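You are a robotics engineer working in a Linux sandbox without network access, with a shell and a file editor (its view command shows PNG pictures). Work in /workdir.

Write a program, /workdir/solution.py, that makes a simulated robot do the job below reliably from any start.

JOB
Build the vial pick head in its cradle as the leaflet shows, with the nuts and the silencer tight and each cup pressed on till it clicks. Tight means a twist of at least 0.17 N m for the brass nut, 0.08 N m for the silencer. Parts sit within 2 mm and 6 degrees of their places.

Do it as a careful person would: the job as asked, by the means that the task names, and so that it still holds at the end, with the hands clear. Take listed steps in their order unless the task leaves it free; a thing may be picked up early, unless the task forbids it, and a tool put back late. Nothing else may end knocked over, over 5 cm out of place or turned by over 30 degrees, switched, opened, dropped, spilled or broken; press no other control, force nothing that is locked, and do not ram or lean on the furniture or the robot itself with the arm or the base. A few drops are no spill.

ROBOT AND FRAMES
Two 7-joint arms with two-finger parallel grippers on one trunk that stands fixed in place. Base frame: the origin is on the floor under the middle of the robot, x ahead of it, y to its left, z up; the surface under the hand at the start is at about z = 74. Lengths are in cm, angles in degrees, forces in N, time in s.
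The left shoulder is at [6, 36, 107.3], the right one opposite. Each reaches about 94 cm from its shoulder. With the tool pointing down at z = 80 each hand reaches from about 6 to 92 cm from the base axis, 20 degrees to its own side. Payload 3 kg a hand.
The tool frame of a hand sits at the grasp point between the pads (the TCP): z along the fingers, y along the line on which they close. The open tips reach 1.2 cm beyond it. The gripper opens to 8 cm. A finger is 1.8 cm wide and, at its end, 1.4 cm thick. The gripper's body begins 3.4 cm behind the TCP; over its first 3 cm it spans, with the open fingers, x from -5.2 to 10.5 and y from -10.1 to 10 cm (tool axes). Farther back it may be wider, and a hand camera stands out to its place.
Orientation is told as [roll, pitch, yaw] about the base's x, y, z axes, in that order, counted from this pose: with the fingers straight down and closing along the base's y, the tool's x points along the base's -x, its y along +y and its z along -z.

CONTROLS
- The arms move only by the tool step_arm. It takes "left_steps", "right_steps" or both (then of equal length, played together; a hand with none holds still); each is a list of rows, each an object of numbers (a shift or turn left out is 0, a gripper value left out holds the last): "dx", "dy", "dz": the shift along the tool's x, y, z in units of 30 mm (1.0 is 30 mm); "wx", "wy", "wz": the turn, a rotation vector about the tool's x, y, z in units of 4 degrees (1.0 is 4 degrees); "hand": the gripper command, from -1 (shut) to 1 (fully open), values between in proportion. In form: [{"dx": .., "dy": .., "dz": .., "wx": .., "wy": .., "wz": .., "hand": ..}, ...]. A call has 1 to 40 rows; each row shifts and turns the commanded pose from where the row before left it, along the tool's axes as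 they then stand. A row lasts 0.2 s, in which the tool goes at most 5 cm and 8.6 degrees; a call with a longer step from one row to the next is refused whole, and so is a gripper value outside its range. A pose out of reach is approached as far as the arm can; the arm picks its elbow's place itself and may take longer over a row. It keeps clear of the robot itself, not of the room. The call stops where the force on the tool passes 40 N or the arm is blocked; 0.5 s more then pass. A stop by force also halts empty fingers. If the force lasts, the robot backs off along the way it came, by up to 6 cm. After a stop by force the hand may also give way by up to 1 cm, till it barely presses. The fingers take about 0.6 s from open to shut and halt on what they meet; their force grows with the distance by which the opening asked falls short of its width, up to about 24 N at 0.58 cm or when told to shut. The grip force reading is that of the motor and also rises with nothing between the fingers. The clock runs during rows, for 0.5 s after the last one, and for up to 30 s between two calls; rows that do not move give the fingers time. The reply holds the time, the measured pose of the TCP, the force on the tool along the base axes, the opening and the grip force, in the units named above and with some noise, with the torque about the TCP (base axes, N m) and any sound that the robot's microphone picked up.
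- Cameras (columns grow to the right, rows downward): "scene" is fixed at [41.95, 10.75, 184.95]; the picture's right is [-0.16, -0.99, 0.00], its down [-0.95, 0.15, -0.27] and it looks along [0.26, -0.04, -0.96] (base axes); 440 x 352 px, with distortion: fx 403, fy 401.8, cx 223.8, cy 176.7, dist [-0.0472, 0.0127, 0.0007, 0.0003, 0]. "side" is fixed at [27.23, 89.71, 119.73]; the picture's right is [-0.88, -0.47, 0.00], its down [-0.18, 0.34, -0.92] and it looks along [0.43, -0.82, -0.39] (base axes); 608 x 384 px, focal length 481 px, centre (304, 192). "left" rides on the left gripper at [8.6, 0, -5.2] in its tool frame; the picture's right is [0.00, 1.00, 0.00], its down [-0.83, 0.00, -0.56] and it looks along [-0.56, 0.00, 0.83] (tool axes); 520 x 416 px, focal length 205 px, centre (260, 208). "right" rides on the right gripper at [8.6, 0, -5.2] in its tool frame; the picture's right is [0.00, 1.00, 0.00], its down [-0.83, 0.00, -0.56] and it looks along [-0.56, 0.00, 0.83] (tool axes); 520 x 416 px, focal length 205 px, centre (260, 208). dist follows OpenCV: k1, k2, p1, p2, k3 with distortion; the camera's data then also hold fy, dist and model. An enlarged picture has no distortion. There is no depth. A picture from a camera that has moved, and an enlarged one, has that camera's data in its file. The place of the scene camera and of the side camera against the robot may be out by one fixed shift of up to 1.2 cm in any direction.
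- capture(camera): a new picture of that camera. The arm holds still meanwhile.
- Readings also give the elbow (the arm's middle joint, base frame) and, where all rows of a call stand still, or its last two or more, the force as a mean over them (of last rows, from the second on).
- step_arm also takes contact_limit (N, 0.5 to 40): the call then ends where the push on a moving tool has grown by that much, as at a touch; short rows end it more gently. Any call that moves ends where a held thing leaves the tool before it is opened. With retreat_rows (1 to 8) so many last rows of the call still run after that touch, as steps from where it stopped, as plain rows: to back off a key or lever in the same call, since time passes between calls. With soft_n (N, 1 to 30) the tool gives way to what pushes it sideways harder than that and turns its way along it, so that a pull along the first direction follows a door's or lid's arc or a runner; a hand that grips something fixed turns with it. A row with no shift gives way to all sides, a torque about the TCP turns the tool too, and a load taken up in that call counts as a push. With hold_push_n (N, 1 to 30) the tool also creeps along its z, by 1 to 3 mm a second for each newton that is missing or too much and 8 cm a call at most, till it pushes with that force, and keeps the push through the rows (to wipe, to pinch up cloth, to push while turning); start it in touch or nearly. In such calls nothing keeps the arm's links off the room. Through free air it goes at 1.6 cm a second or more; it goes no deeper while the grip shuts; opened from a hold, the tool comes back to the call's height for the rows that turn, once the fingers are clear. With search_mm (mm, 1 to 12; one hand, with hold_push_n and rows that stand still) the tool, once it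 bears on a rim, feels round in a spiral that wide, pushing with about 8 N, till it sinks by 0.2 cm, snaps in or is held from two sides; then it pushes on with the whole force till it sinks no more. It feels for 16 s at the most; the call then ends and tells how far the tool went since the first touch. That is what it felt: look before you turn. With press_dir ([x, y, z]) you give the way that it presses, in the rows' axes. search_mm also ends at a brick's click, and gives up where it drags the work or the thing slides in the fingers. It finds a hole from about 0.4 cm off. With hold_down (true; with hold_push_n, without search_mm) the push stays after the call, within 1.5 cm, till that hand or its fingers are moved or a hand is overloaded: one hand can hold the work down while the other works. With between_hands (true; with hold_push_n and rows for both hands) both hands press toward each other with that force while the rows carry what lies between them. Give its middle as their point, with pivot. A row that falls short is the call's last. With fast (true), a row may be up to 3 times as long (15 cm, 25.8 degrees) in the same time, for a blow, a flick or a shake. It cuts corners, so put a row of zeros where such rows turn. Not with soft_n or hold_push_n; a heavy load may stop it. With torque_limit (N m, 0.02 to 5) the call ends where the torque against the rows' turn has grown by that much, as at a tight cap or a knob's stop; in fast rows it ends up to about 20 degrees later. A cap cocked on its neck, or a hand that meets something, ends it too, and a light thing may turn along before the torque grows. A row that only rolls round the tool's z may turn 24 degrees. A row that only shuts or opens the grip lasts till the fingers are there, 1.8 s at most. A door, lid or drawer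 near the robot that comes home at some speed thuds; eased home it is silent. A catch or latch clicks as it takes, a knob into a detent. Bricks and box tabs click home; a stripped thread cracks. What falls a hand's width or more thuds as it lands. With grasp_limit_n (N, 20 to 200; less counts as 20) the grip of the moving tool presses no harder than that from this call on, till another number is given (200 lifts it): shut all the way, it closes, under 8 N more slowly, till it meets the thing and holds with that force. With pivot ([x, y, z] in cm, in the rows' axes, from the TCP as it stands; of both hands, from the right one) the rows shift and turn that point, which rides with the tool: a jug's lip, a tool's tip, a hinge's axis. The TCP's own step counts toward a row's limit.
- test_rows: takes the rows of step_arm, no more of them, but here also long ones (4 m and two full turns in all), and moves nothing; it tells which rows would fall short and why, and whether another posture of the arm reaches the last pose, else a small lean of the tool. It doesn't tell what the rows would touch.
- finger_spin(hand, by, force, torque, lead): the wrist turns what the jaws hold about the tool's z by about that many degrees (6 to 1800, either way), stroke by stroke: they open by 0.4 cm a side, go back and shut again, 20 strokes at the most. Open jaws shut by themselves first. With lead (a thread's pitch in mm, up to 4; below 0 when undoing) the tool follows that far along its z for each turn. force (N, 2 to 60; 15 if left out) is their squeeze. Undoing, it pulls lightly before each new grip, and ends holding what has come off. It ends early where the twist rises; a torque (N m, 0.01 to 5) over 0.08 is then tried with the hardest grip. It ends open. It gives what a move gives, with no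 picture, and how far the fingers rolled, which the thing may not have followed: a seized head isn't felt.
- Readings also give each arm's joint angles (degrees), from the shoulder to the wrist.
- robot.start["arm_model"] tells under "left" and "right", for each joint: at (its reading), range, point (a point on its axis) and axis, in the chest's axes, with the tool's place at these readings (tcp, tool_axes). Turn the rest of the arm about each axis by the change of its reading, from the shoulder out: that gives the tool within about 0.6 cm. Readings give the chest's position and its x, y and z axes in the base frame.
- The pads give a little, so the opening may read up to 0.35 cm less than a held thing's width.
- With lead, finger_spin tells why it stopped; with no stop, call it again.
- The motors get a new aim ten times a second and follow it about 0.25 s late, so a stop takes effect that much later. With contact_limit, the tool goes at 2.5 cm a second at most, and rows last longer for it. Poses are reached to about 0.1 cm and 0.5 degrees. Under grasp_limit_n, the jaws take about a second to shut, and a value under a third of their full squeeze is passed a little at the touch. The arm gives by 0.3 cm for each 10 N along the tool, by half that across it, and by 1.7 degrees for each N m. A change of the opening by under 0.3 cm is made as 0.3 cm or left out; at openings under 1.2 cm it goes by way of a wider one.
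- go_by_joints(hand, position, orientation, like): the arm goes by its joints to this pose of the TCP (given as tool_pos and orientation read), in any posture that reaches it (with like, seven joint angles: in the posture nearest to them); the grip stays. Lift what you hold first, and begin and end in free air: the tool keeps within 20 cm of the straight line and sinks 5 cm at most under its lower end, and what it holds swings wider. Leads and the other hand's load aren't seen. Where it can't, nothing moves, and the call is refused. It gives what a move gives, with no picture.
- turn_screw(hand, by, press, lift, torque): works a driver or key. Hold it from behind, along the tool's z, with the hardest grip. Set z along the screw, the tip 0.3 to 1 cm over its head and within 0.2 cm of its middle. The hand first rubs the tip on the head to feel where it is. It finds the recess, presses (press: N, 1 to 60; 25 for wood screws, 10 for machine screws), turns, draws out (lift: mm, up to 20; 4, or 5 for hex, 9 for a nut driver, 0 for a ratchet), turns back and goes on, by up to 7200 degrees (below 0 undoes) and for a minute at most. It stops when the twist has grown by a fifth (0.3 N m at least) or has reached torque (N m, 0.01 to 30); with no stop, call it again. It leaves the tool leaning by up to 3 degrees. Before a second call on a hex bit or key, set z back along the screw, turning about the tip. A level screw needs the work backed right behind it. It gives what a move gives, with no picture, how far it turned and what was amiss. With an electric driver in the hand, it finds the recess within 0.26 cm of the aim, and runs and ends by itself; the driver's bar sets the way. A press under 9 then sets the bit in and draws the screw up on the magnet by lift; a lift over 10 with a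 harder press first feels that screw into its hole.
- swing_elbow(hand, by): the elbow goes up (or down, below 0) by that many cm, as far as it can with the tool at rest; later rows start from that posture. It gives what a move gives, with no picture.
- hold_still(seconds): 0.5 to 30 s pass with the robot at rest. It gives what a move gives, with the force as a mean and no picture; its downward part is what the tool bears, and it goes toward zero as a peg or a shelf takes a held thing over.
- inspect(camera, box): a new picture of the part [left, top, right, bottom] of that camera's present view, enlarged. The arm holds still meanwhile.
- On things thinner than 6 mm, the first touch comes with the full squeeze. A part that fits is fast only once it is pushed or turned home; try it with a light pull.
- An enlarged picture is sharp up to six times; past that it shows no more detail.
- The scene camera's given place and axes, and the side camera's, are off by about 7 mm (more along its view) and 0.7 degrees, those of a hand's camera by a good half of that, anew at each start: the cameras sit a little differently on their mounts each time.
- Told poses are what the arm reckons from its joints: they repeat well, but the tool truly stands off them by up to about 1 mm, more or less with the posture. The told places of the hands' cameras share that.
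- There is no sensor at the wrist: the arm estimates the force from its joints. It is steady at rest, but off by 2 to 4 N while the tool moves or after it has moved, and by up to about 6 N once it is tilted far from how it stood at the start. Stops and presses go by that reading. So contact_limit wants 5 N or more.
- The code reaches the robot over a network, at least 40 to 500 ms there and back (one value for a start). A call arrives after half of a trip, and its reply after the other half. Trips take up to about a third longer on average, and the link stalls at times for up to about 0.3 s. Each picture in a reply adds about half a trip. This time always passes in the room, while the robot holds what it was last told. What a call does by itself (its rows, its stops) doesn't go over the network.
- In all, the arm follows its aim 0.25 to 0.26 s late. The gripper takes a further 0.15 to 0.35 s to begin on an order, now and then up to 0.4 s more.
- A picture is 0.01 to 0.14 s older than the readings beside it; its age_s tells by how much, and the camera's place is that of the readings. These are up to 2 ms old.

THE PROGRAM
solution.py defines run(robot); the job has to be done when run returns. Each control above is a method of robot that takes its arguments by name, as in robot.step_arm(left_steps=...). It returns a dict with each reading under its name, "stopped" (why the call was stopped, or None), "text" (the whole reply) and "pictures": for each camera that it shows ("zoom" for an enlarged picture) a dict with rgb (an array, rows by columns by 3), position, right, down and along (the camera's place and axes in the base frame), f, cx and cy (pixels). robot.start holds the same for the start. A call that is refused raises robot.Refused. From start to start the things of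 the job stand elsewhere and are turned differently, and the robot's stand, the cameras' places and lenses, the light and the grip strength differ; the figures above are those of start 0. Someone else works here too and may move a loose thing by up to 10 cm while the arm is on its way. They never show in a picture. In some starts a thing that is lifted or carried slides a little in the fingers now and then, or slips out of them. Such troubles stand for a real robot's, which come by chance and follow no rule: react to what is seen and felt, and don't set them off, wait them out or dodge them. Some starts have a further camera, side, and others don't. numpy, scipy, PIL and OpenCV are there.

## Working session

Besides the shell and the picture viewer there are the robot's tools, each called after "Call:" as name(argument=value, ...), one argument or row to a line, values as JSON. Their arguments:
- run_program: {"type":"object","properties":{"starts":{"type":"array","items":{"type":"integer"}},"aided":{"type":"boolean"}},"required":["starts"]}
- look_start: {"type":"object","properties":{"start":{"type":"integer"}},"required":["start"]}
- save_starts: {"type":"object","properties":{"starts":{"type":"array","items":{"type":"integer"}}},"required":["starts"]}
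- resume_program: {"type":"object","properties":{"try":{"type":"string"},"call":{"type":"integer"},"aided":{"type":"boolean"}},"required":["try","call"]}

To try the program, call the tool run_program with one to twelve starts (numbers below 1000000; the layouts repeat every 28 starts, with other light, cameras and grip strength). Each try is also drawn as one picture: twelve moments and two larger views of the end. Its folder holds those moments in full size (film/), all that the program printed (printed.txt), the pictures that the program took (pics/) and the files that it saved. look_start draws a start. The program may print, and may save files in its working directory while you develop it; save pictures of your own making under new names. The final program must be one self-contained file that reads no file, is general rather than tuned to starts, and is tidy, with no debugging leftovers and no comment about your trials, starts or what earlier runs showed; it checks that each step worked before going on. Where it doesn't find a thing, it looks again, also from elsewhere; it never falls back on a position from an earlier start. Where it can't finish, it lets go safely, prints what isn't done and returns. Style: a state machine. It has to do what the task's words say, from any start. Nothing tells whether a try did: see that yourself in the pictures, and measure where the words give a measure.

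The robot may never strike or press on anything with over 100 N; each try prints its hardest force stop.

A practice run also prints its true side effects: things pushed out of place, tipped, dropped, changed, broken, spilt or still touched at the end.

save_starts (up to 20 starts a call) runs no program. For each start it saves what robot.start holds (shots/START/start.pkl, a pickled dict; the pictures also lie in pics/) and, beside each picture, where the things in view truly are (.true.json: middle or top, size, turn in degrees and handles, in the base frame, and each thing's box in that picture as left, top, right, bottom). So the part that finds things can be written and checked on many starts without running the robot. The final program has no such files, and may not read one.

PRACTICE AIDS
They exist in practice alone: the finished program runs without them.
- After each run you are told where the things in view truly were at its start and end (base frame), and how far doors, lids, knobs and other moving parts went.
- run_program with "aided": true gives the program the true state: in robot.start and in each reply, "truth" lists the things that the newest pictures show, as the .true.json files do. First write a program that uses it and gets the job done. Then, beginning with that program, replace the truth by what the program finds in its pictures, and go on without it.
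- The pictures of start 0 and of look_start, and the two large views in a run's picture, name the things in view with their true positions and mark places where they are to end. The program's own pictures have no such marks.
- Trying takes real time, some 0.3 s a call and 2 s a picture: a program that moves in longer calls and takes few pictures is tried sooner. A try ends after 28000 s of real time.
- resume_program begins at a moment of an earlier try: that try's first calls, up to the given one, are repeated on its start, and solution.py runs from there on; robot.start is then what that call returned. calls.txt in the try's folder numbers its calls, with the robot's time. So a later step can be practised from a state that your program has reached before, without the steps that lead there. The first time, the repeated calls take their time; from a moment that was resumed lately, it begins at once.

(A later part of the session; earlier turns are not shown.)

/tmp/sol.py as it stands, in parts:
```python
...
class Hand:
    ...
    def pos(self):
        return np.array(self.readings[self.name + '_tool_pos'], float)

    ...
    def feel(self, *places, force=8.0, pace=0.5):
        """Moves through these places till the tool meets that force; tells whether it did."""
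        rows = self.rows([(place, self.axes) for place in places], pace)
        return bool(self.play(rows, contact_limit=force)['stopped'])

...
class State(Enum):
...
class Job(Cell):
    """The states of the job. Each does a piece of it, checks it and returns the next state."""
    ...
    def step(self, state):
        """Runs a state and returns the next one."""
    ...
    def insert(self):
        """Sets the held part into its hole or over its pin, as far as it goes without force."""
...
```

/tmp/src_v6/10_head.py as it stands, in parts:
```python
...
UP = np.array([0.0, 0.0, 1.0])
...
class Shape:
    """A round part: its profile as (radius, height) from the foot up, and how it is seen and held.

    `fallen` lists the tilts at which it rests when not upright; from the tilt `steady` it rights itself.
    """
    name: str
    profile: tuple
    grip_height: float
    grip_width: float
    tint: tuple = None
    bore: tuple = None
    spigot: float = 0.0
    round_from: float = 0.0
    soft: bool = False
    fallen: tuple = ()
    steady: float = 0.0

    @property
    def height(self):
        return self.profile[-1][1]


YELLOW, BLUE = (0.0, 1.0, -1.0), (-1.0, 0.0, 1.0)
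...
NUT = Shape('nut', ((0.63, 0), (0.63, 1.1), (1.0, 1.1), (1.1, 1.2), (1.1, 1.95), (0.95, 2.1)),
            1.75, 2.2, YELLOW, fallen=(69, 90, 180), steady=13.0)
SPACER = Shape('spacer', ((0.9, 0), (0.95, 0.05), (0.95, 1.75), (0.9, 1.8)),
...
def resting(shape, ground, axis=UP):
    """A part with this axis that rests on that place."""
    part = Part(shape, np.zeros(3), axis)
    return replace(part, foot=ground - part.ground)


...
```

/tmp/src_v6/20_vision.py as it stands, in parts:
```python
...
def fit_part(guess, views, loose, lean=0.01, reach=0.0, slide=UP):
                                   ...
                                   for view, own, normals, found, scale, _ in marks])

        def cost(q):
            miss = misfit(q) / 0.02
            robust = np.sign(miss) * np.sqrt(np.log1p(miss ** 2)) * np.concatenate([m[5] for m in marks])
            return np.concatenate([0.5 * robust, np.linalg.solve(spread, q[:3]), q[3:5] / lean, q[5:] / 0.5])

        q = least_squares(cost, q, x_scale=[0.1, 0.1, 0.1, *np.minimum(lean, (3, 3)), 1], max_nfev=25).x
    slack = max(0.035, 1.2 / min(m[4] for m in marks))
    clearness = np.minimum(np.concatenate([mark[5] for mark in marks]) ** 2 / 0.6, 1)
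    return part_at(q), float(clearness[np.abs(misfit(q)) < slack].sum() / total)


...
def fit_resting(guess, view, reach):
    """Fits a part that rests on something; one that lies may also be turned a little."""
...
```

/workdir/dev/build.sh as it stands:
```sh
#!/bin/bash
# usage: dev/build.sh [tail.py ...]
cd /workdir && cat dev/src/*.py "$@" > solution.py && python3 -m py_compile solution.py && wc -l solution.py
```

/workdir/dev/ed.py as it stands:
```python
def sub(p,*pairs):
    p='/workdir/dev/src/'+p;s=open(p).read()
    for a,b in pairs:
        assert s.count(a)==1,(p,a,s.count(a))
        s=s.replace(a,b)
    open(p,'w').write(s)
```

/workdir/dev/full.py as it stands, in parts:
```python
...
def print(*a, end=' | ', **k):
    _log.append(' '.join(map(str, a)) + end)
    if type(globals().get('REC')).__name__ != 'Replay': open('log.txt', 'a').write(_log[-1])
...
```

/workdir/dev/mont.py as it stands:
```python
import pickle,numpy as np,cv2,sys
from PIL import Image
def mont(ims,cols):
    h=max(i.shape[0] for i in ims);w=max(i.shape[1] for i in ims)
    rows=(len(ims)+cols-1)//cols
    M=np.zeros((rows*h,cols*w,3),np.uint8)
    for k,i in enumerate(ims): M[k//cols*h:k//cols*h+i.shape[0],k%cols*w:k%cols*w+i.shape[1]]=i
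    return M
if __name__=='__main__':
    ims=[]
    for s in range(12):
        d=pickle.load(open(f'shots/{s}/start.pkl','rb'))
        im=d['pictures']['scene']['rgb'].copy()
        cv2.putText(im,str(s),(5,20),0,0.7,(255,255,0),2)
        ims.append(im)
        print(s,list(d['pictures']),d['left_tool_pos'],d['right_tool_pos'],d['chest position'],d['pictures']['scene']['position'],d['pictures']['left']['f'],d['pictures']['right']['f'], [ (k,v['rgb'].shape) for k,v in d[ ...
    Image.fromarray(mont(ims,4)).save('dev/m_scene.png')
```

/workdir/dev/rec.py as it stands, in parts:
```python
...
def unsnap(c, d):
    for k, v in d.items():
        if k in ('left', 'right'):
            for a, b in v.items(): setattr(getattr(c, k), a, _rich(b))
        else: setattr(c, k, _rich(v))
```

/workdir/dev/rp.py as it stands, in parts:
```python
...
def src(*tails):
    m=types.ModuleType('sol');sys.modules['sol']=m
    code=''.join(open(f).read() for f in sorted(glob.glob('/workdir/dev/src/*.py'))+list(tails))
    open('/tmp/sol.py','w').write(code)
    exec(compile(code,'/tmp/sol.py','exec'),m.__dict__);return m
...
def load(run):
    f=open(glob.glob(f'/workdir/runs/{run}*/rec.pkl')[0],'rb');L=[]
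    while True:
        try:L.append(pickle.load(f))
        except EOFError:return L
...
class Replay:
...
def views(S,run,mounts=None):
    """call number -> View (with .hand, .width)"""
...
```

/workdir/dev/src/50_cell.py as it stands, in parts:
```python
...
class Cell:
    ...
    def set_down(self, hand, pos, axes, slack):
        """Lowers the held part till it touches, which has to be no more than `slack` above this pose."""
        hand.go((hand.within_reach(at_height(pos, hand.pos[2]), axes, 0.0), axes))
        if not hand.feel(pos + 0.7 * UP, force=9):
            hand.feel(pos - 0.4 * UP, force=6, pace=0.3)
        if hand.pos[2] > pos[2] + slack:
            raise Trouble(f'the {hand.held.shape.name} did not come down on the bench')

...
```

View /workdir/dev/m.png

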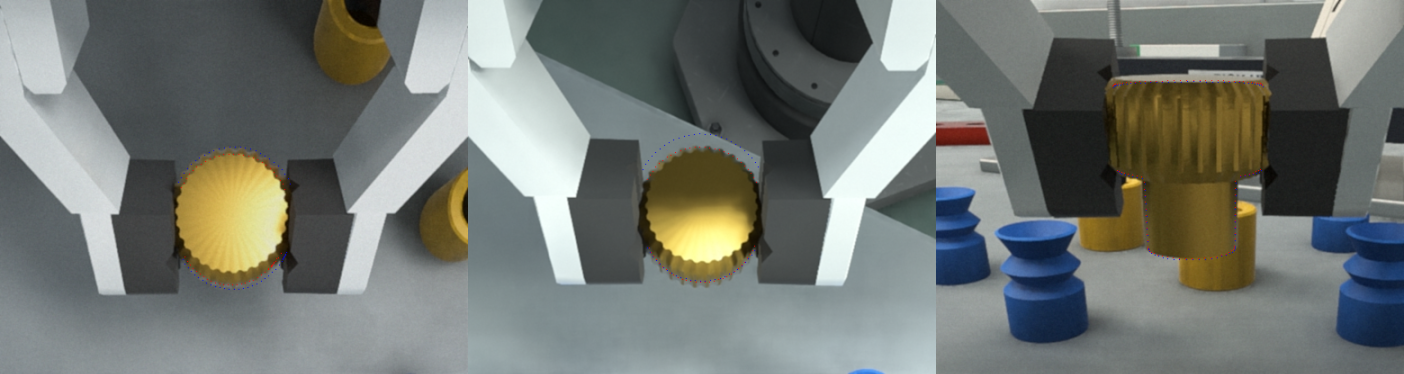

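```bash
cd /workdir/dev; cat > /tmp/e2.py <<'EOF'
from ed import sub
sub('50_cell.py',
("""        if not hand.feel(pos + 0.7 * UP, force=9):
            hand.feel(pos - 0.4 * UP, force=6, pace=0.3)
        if hand.pos[2] > pos[2] + slack:
""",
"""        for height, force, pace in ((0.7, 9, 0.5), (-0.4, 6, 0.3), (-1.2, 5, 0.2)):
            if hand.feel(pos + height * UP, force=force, pace=pace):
                break
        if hand.pos[2] > pos[2] + slack:
"""))
sub('10_head.py',
("""    round_from: float = 0.0
""","""    round_from: float = 0.0
    roughness: float = 0.035
"""),
("""1.75, 2.2, YELLOW, fallen""","""1.75, 2.2, YELLOW, roughness=0.06, fallen"""))
sub('20_vision.py',
("slack = max(0.035, 1.2","slack = max(guess.shape.roughness, 1.2"))
EOF
PYTHONPATH=. python3 /tmp/e2.py
cat > /tmp/t3.py <<'EOF'
import sys,pickle,glob,time,os
sys.path.insert(0,'/workdir/dev')
from rp import *
S=src('/workdir/dev/rec.py'); S.REC=type('R',(),{'n':0})()
# how did set-downs end so far?
import collections
C=collections.Counter()
for run in sorted(glob.glob('/workdir/runs/0[23][80]_*')):
    run=os.path.basename(run)
    if not os.path.exists(f'/workdir/runs/{run}/rec.pkl'): continue
    L=load(run)
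    for f in glob.glob(f'/workdir/runs/{run}/snap_*_relay.pkl'):
        n0=int(os.path.basename(f).split('_')[1]); d=pickle.load(open(f,'rb'))
        held=d['left']['held'] or d['right']['held']
        for i in range(n0+1,min(n0+14,len(L))):
            if L[i][1].get('contact_limit')==6: C[held[1].get('shape',(0,'plate'))[1],bool(L[i][2]['stopped'])]+=1; break
print(sorted(C.items()))
run='030_start3';L=load(run);f=f'/workdir/runs/{run}/snap_169_relay.pkl'
rob=type('R',(),{})(); rob.start=dict(L[0][2]); c=S.Job(rob); S.unsnap(c,pickle.load(open(f,'rb')))
v=views(S,run,{'right':c.right.mount})[166]
g=np.array([86.45,-4.2,c.bench])
for sh in (S.NUT,S.SPACER): p,s=S.fit_resting(S.resting(sh,g),v,0.8); print(sh.name,p.foot,round(s,2))
EOF
timeout 400 python3 /tmp/t3.py; ls *.py | tr '\n' ' '
```

```text
[(('CUP', True), 35), (('NUT', False), 2), (('NUT', True), 16), (('SILENCER', True), 9), (('SPACER', False), 6), (('SPACER', True), 20)]
nut [86.4  -4.14 74.05] 0.71
spacer [86.41 -4.14 74.05] 0.69
drop.py e1.py e2.py e3.py e4.py e5.py e6.py ed.py fallen.py fits.py full.py lib.py mksnap.py mont.py rec.py rp.py show.py snap.py sumlog.py t1.py t10.py t11.py t12.py t13.py t14.py t15.py t16.py t17.py t18.py t19.py t2.py t20.py t21.py t22.py t23.py t24.py t25.py t26.py t27.py t3.py t4.py t5.py t6.py t7.py t8.py t9.py t_fit.py t_grey.py t_hold.py t_plate.py tight.py top.py x1.py x2.py x3.py x4.py x5.py x6.py x7.py x8.py 
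```

```bash
cd /workdir/dev; cat > /tmp/t4.py <<'EOF'
import sys,pickle,glob,time,os,io,contextlib
sys.path.insert(0,'/workdir/dev')
from rp import *
from multiprocessing import Pool
S=src()
def job(run):
    out=[]
    def rec(view,shapes,ground,reach,_r=S.recognise):
        if S.NUT in shapes and S.SPACER in shapes:
            out.append((run,*[round(S.fit_resting(S.resting(sh,ground),view,reach)[1],2) for sh in (S.NUT,S.SPACER)]))
        return _r(view,shapes,ground,reach)
    old=S.recognise; S.recognise=rec
    r=Replay(run); j=S.Job(r); st=S.State.CALIBRATE
    try:
        with contextlib.redirect_stdout(io.StringIO()):
            while st is not S.State.GATHER: st=j.step(st)
    except End as e: print(run,e)
    S.recognise=old
    return out
if __name__=='__main__':
    R=sum(Pool(2).map(job,['030_start1/'[:-1]+'','030_start3','030_start5','030_start10','030_start12','030_start13']),[])
    print('nuts',[r[1:] for r in R if r[1]>r[2]]); print('spacers',sorted([r[1:] for r in R if r[1]<=r[2]],key=lambda r:r[1]-r[0])[:12])
EOF
sed -i "s#glob.glob(f'/workdir/runs/{run}\*/rec.pkl')\[0\]#sorted(glob.glob(f'/workdir/runs/{run}*/rec.pkl'),key=len)[0]#" rp.py; timeout 550 python3 /tmp/t4.py
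```

```text
nuts [(1.0, 0.63), (1.0, 0.57), (0.99, 0.53), (1.0, 0.59), (1.0, 0.55), (1.0, 0.62), (0.98, 0.69), (1.0, 0.67), (1.0, 0.58), (1.0, 0.62), (1.0, 0.64), (1.0, 0.59)]
spacers [(0.66, 1.0), (0.61, 1.0), (0.61, 1.0), (0.6, 1.0), (0.6, 1.0), (0.59, 1.0), (0.59, 1.0), (0.59, 1.0), (0.59, 1.0), (0.58, 1.0), (0.58, 1.0), (0.58, 1.0)]
```

```bash
cd /workdir; cp -r dev/src /tmp/src_v7; dev/build.sh dev/rec.py dev/full.py
```

```text
2053 solution.py
```

Call:
run_program(
  starts=[13,41,32,35,38,28],
  aided=true,
)

```text
start 13: the program ran to its end; ended at 1655 s after 593 calls; force stops 0; side effects: none; picture: runs/031_start13/film.png
truly, at the start (base frame, cm): red keeper plate middle [77.5, 43.3, 74.5], turned -53.0 degrees; cup stem middle [64.7, 47.8, 77.1], turned -94.0 degrees; yellow spacer middle [68.1, -7.0, 74.9], turned -105.0 degrees; cup stem middle [64.4, 44.0, 77.1], turned -94.0 degrees; yellow spacer middle [59.9, -13.2, 74.9], turned -98.0 degrees; cup stem middle [64.2, 40.2, 77.1], turned -94.0 degrees; yellow spacer middle [73.1, -16.8, 74.9], turned -60.0 degrees; cup stem middle [63.9, 36.4, 77.1], turned -94.0 degrees; yellow spacer middle [76.4, -30.6, 74.9], turned -66.0 degrees; cup stem middle [63.7, 32.6, 77.1], turned -94.0 degrees; yellow spacer middle [57.6, -21.5, 74.9], turned -101.0 degrees; silencer middle [64.9, 51.6, 77.1], turned -94.0 degrees; suction cup middle [67.6, -1.5, 75.0], turned -105.0 degrees; suction cup middle [57.3, -4.6, 75.0], turned -92.0 degrees; suction cup middle [64.4, -22.3, 75.0], turned -120.0 degrees; suction cup middle [78.0, -17.3, 75.0], turned -122.0 degrees
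truly, at the end (base frame, cm): red keeper plate middle [77.1, 11.9, 79.5], turned -90.0 degrees; cup stem middle [77.1, 16.9, 79.9], turned -124.0 degrees; yellow spacer middle [77.1, 11.9, 80.9], turned -175.0 degrees; cup stem middle [77.0, 14.4, 79.9], turned -135.0 degrees; yellow spacer middle [77.1, 14.4, 80.9], turned -128.0 degrees; cup stem middle [77.0, 11.9, 79.9], turned -135.0 degrees; yellow spacer middle [77.1, 6.9, 80.9], turned -70.0 degrees; cup stem middle [77.0, 9.4, 79.9], turned -133.0 degrees; yellow spacer middle [77.1, 9.4, 80.9], turned -94.0 degrees; cup stem middle [77.0, 6.9, 79.9], turned -133.0 degrees; yellow spacer middle [77.1, 16.9, 80.9], turned -131.0 degrees; silencer middle [77.0, -1.5, 80.0], turned 146.0 degrees; suction cup middle [77.0, 11.9, 82.8], turned -170.0 degrees; suction cup middle [77.1, 16.9, 82.8], turned -125.0 degrees; suction cup middle [77.0, 6.9, 82.8], turned 169.0 degrees; suction cup middle [77.0, 14.4, 82.8], turned 146.0 degrees
filled 19 -7.4, 1.8, 19.8] snap | [590 1650s confirm] confirm cup -5.0 [ 0.06 -0.02  0.03] 0.92 | [591 1650s finish] 19 of 19 parts are fitted. | calls 593 cpu 271 {'go_by_joints': (8, 21), 'step_arm': (362, 1177), 'capture': (15, 21), 'hold_still': (68, 86), 'inspect': (132, 240), 'finger_spin': (8, 843)} |

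start 41: the program ran to its end; ended at 3196 s after 1080 calls; force stops 0; side effects: none; picture: runs/031_start41/film.png
truly, at the start (base frame, cm): red keeper plate middle [77.5, 43.3, 74.5], turned -53.0 degrees; cup stem middle [64.7, 47.8, 77.1], turned -94.0 degrees; yellow spacer middle [68.1, -7.0, 74.9], turned -105.0 degrees; cup stem middle [64.4, 44.0, 77.1], turned -94.0 degrees; yellow spacer middle [59.9, -13.2, 74.9], turned -98.0 degrees; cup stem middle [64.2, 40.2, 77.1], turned -94.0 degrees; yellow spacer middle [73.1, -16.8, 74.9], turned -60.0 degrees; cup stem middle [63.9, 36.4, 77.1], turned -94.0 degrees; yellow spacer middle [76.4, -30.6, 74.9], turned -66.0 degrees; cup stem middle [63.7, 32.6, 77.1], turned -94.0 degrees; yellow spacer middle [57.6, -21.5, 74.9], turned -101.0 degrees; silencer middle [64.9, 51.6, 77.1], turned -94.0 degrees; suction cup middle [67.6, -1.5, 75.0], turned -105.0 degrees; suction cup middle [57.3, -4.6, 75.0], turned -92.0 degrees; suction cup middle [64.4, -22.3, 75.0], turned -120.0 degrees; suction cup middle [78.0, -17.3, 75.0], turned -122.0 degrees
truly, at the end (base frame, cm): red keeper plate middle [77.1, 11.9, 79.5], turned -90.0 degrees; cup stem middle [77.1, 14.4, 79.9], turned -124.0 degrees; yellow spacer middle [77.1, 9.4, 80.9], turned -176.0 degrees; cup stem middle [77.1, 11.9, 79.9], turned -133.0 degrees; yellow spacer middle [77.1, 11.9, 80.9], turned -126.0 degrees; cup stem middle [77.1, 9.4, 79.9], turned -132.0 degrees; yellow spacer middle [77.1, 6.9, 80.9], turned -76.0 degrees; cup stem middle [77.1, 16.9, 79.9], turned -12.0 degrees; yellow spacer middle [77.1, 16.9, 80.9], turned 44.0 degrees; cup stem middle [77.1, 6.9, 79.9], turned -144.0 degrees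; yellow spacer middle [77.1, 14.4, 80.9], turned -132.0 degrees; silencer middle [77.0, -1.5, 80.0], turned -35.0 degrees; suction cup middle [67.6, -1.5, 75.0], turned -105.0 degrees; suction cup middle [57.3, -4.6, 75.0], turned -92.0 degrees; suction cup middle [68.0, 6.5, 75.0], turned -13.0 degrees; suction cup middle [59.1, 6.5, 75.0], turned -99.0 degrees
filled 14 t: the cup does not go in | [1066 3172s finish] hold [-0.02 -0.   -0.01] 0.4 0.94 | not done: 5 x cup | 14 of 19 parts are fitted. | calls 1080 cpu 990 {'go_by_joints': (23, 79), 'step_arm': (573, 2496), 'capture': (51, 59), 'hold_still': (95, 136), 'inspect': (330, 726), 'finger_spin': (8, 846)} |

start 32: the program ran to its end; ended at 1397 s after 553 calls; force stops 0; side effects: none; picture: runs/031_start32/film.png
truly, at the start (base frame, cm): red keeper plate middle [93.8, 32.6, 74.5], turned -121.0 degrees; cup stem middle [61.8, 36.0, 77.1], turned -79.0 degrees; yellow spacer middle [74.3, -12.8, 74.9], turned -74.0 degrees; cup stem middle [62.5, 32.3, 77.1], turned -79.0 degrees; yellow spacer middle [62.0, -7.9, 74.9], turned -118.0 degrees; cup stem middle [63.2, 28.5, 77.1], turned -79.0 degrees; yellow spacer middle [63.6, -12.6, 74.9], turned -118.0 degrees; cup stem middle [64.0, 24.8, 77.1], turned -79.0 degrees; yellow spacer middle [75.3, -25.4, 74.9], turned -100.0 degrees; cup stem middle [64.7, 21.1, 77.1], turned -79.0 degrees; yellow spacer middle [64.5, -34.1, 74.9], turned -83.0 degrees; silencer middle [61.0, 39.7, 77.1], turned -79.0 degrees; suction cup middle [63.3, -1.2, 75.0], turned -88.0 degrees; suction cup middle [68.6, -8.9, 75.0], turned -62.0 degrees; suction cup middle [81.3, -23.0, 75.0], turned -78.0 degrees; suction cup middle [64.9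, -17.1, 75.0], turned -89.0 degrees
truly, at the end (base frame, cm): red keeper plate middle [77.0, 11.9, 79.5], turned -90.0 degrees; cup stem middle [77.0, 16.9, 79.9], turned -121.0 degrees; yellow spacer middle [77.0, 9.4, 80.9], turned 175.0 degrees; cup stem middle [77.0, 14.4, 79.9], turned -126.0 degrees; yellow spacer middle [77.0, 14.4, 80.9], turned -148.0 degrees; cup stem middle [77.0, 11.9, 79.9], turned -128.0 degrees; yellow spacer middle [77.0, 16.9, 80.9], turned -147.0 degrees; cup stem middle [77.0, 9.4, 79.9], turned -129.0 degrees; yellow spacer middle [77.0, 11.9, 80.9], turned -170.0 degrees; cup stem middle [77.0, 6.9, 79.9], turned -129.0 degrees; yellow spacer middle [77.0, 6.9, 80.9], turned -113.0 degrees; silencer middle [77.0, -1.5, 80.0], turned -30.0 degrees; suction cup middle [77.0, 11.9, 82.8], turned -120.0 degrees; suction cup middle [77.0, 16.9, 82.8], turned -65.0 degrees; suction cup middle [77.0, 14.4, 82.8], turned -102.0 degrees; suction cup middle [77.0, 6.9, 82.8], turned 163.0 degrees
filled 19 [-9.1, 2.7, 21.7] snap | [550 1392s confirm] confirm cup -5.0 [-0.01 -0.01  0.05] 0.95 | [551 1392s finish] 19 of 19 parts are fitted. | calls 553 cpu 88 {'go_by_joints': (6, 17), 'step_arm': (357, 1140), 'capture': (14, 20), 'hold_still': (63, 72), 'inspect': (105, 117), 'finger_spin': (8, 742)} |

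start 35: the program ran to its end; ended at 2008 s after 842 calls; force stops 0; side effects: none; picture: runs/031_start35/film.png
truly, at the start (base frame, cm): red keeper plate middle [88.5, 35.2, 74.5], turned -94.0 degrees; cup stem middle [61.9, 40.2, 77.1], turned -90.0 degrees; yellow spacer middle [57.4, -1.5, 74.9], turned -122.0 degrees; cup stem middle [61.9, 36.4, 77.1], turned -90.0 degrees; yellow spacer middle [75.7, -14.6, 74.9], turned -113.0 degrees; cup stem middle [61.9, 32.6, 77.1], turned -90.0 degrees; yellow spacer middle [63.3, -21.3, 74.9], turned -94.0 degrees; cup stem middle [62.0, 28.8, 77.1], turned -90.0 degrees; yellow spacer middle [58.9, -19.7, 74.9], turned -80.0 degrees; cup stem middle [62.0, 25.0, 77.1], turned -90.0 degrees; yellow spacer middle [57.8, -24.1, 74.9], turned -66.0 degrees; silencer middle [61.9, 44.0, 77.1], turned -90.0 degrees; suction cup middle [62.0, -13.2, 75.0], turned -64.0 degrees; suction cup middle [65.7, -12.0, 75.0], turned -105.0 degrees; suction cup middle [69.9, -13.3, 75.0], turned -67.0 degrees; suction cup middle [74.5, -24.3, 75.0], turned -69.0 degrees
truly, at the end (base frame, cm): red keeper plate middle [77.0, 11.9, 79.5], turned -90.0 degrees; cup stem middle [77.0, 14.5, 79.9], turned -121.0 degrees; yellow spacer middle [57.4, -1.5, 74.9], turned -122.0 degrees; cup stem middle [77.0, 17.0, 79.9], turned 176.0 degrees; yellow spacer middle [57.5, 11.0, 74.9], turned -153.0 degrees; cup stem middle [77.0, 12.0, 79.9], turned -129.0 degrees; yellow spacer middle [64.9, 3.5, 74.9], turned -134.0 degrees; cup stem middle [77.0, 9.5, 79.9], turned -128.0 degrees; yellow spacer middle [58.9, -19.7, 74.9], turned -80.0 degrees; cup stem middle [77.0, 7.0, 79.9], turned -130.0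 degrees; yellow spacer middle [63.5, 8.0, 74.9], turned -64.0 degrees; silencer middle [62.2, 43.0, 77.1], turned -90.0 degrees; suction cup middle [62.0, -13.2, 75.0], turned -64.0 degrees; suction cup middle [65.7, -12.0, 75.0], turned -105.0 degrees; suction cup middle [62.0, 12.5, 75.0], turned -107.0 degrees; suction cup middle [58.9, 6.5, 75.0], turned -69.0 degrees
filled 7  1994s finish] not done: 1 x nut | not done: 1 x silencer | not done: 5 x spacer | not done: 5 x cup | 7 of 19 parts are fitted. | calls 842 cpu 348 {'go_by_joints': (110, 364), 'step_arm': (372, 1130), 'capture': (121, 140), 'hold_still': (49, 59), 'inspect': (187, 278), 'finger_spin': (3, 339)} |

start 38: the program ran to its end; ended at 1531 s after 581 calls; force stops 0; side effects: none; picture: runs/031_start38/film.png
truly, at the start (base frame, cm): red keeper plate middle [89.8, 42.0, 74.5], turned -99.0 degrees; cup stem middle [70.0, 48.8, 77.1], turned -87.0 degrees; yellow spacer middle [59.1, -14.5, 74.9], turned -53.0 degrees; cup stem middle [70.2, 45.0, 77.1], turned -87.0 degrees; yellow spacer middle [56.7, -6.3, 74.9], turned -92.0 degrees; cup stem middle [70.4, 41.2, 77.1], turned -87.0 degrees; yellow spacer middle [58.2, -22.6, 74.9], turned -95.0 degrees; cup stem middle [70.6, 37.4, 77.1], turned -87.0 degrees; yellow spacer middle [77.4, -25.3, 74.9], turned -52.0 degrees; cup stem middle [70.8, 33.6, 77.1], turned -87.0 degrees; yellow spacer middle [66.4, -36.7, 74.9], turned -115.0 degrees; silencer middle [69.8, 52.6, 77.1], turned -87.0 degrees; suction cup middle [75.0, -17.1, 75.0], turned -120.0 degrees; suction cup middle [68.0, -3.0, 75.0], turned -112.0 degrees; suction cup middle [65.7, -16.2, 75.0], turned -75.0 degrees; suction cup middle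 [74.7, -31.7, 75.0], turned -95.0 degrees
truly, at the end (base frame, cm): red keeper plate middle [76.9, 12.0, 79.5], turned -90.0 degrees; cup stem middle [77.0, 17.0, 79.9], turned -126.0 degrees; yellow spacer middle [77.0, 14.5, 80.9], turned -83.0 degrees; cup stem middle [77.0, 14.5, 79.9], turned -127.0 degrees; yellow spacer middle [76.9, 12.0, 80.9], turned -122.0 degrees; cup stem middle [77.0, 12.0, 79.9], turned -123.0 degrees; yellow spacer middle [77.0, 17.0, 80.9], turned -124.0 degrees; cup stem middle [77.0, 9.5, 79.9], turned -128.0 degrees; yellow spacer middle [77.0, 9.5, 80.9], turned -82.0 degrees; cup stem middle [77.0, 7.0, 79.9], turned -127.0 degrees; yellow spacer middle [77.0, 7.0, 80.9], turned -175.0 degrees; silencer middle [77.0, -1.4, 80.0], turned -47.0 degrees; suction cup middle [77.0, 12.0, 82.8], turned -171.0 degrees; suction cup middle [77.0, 14.5, 82.8], turned 178.0 degrees; suction cup middle [77.0, 7.0, 82.8], turned -150.0 degrees; suction cup middle [77.0, 9.5, 82.8], turned 175.0 degrees
filled 19 -8.3, 4.7, 22.3] snap | [578 1526s confirm] confirm cup -5.0 [-0.03  0.    0.  ] 0.95 | [579 1526s finish] 19 of 19 parts are fitted. | calls 581 cpu 107 {'go_by_joints': (8, 23), 'step_arm': (369, 1235), 'capture': (16, 24), 'hold_still': (69, 91), 'inspect': (111, 135), 'finger_spin': (8, 779)} |

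start 28: the program ran to its end; ended at 1381 s after 531 calls; force stops 0; side effects: none; picture: runs/031_start28/film.png
truly, at the start (base frame, cm): red keeper plate middle [87.4, 37.2, 74.5], turned -81.0 degrees; cup stem middle [61.9, 47.0, 77.1], turned -61.0 degrees; yellow spacer middle [57.8, 1.9, 74.9], turned -126.0 degrees; cup stem middle [63.8, 43.7, 77.1], turned -61.0 degrees; yellow spacer middle [64.5, -7.2, 74.9], turned -118.0 degrees; cup stem middle [65.7, 40.4, 77.1], turned -61.0 degrees; yellow spacer middle [65.2, -14.7, 74.9], turned -87.0 degrees; cup stem middle [67.5, 37.1, 77.1], turned -61.0 degrees; yellow spacer middle [57.8, -22.2, 74.9], turned -114.0 degrees; cup stem middle [69.4, 33.8, 77.1], turned -61.0 degrees; yellow spacer middle [69.1, -36.1, 74.9], turned -56.0 degrees; silencer middle [60.1, 50.4, 77.1], turned -61.0 degrees; suction cup middle [73.6, -9.7, 75.0], turned -113.0 degrees; suction cup middle [60.4, -10.6, 75.0], turned -126.0 degrees; suction cup middle [76.4, -22.6, 75.0], turned -68.0 degrees; suction cup middle [70.5, -28.1, 75.0], turned -74.0 degrees
truly, at the end (base frame, cm): red keeper plate middle [77.1, 11.9, 79.5], turned -90.0 degrees; cup stem middle [77.1, 17.0, 79.9], turned -124.0 degrees; yellow spacer middle [77.1, 9.5, 80.9], turned -156.0 degrees; cup stem middle [77.1, 14.5, 79.9], turned -131.0 degrees; yellow spacer middle [77.1, 12.0, 80.9], turned -118.0 degrees; cup stem middle [77.1, 12.0, 79.9], turned -128.0 degrees; yellow spacer middle [77.1, 14.5, 80.9], turned -116.0 degrees; cup stem middle [77.1, 9.5, 79.9], turned -131.0 degrees; yellow spacer middle [77.1, 17.0, 80.9], turned -143.0 degrees; cup stem middle [77.1, 7.0, 79.9], turned -130.0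 degrees; yellow spacer middle [77.1, 7.0, 80.9], turned -86.0 degrees; silencer middle [77.0, -1.4, 80.0], turned -13.0 degrees; suction cup middle [77.1, 12.0, 82.8], turned -144.0 degrees; suction cup middle [77.1, 17.0, 82.8], turned -150.0 degrees; suction cup middle [77.1, 14.5, 82.8], turned -100.0 degrees; suction cup middle [77.1, 7.0, 82.8], turned -138.0 degrees
filled 19 [-5.5, 2.3, 20.1] snap | [528 1376s confirm] confirm cup -5.0 [ 0.07  0.01 -0.  ] 0.95 | [529 1376s finish] 19 of 19 parts are fitted. | calls 531 cpu 91 {'go_by_joints': (6, 18), 'step_arm': (340, 1101), 'capture': (12, 19), 'hold_still': (62, 73), 'inspect': (103, 123), 'finger_spin': (8, 808)} |
```

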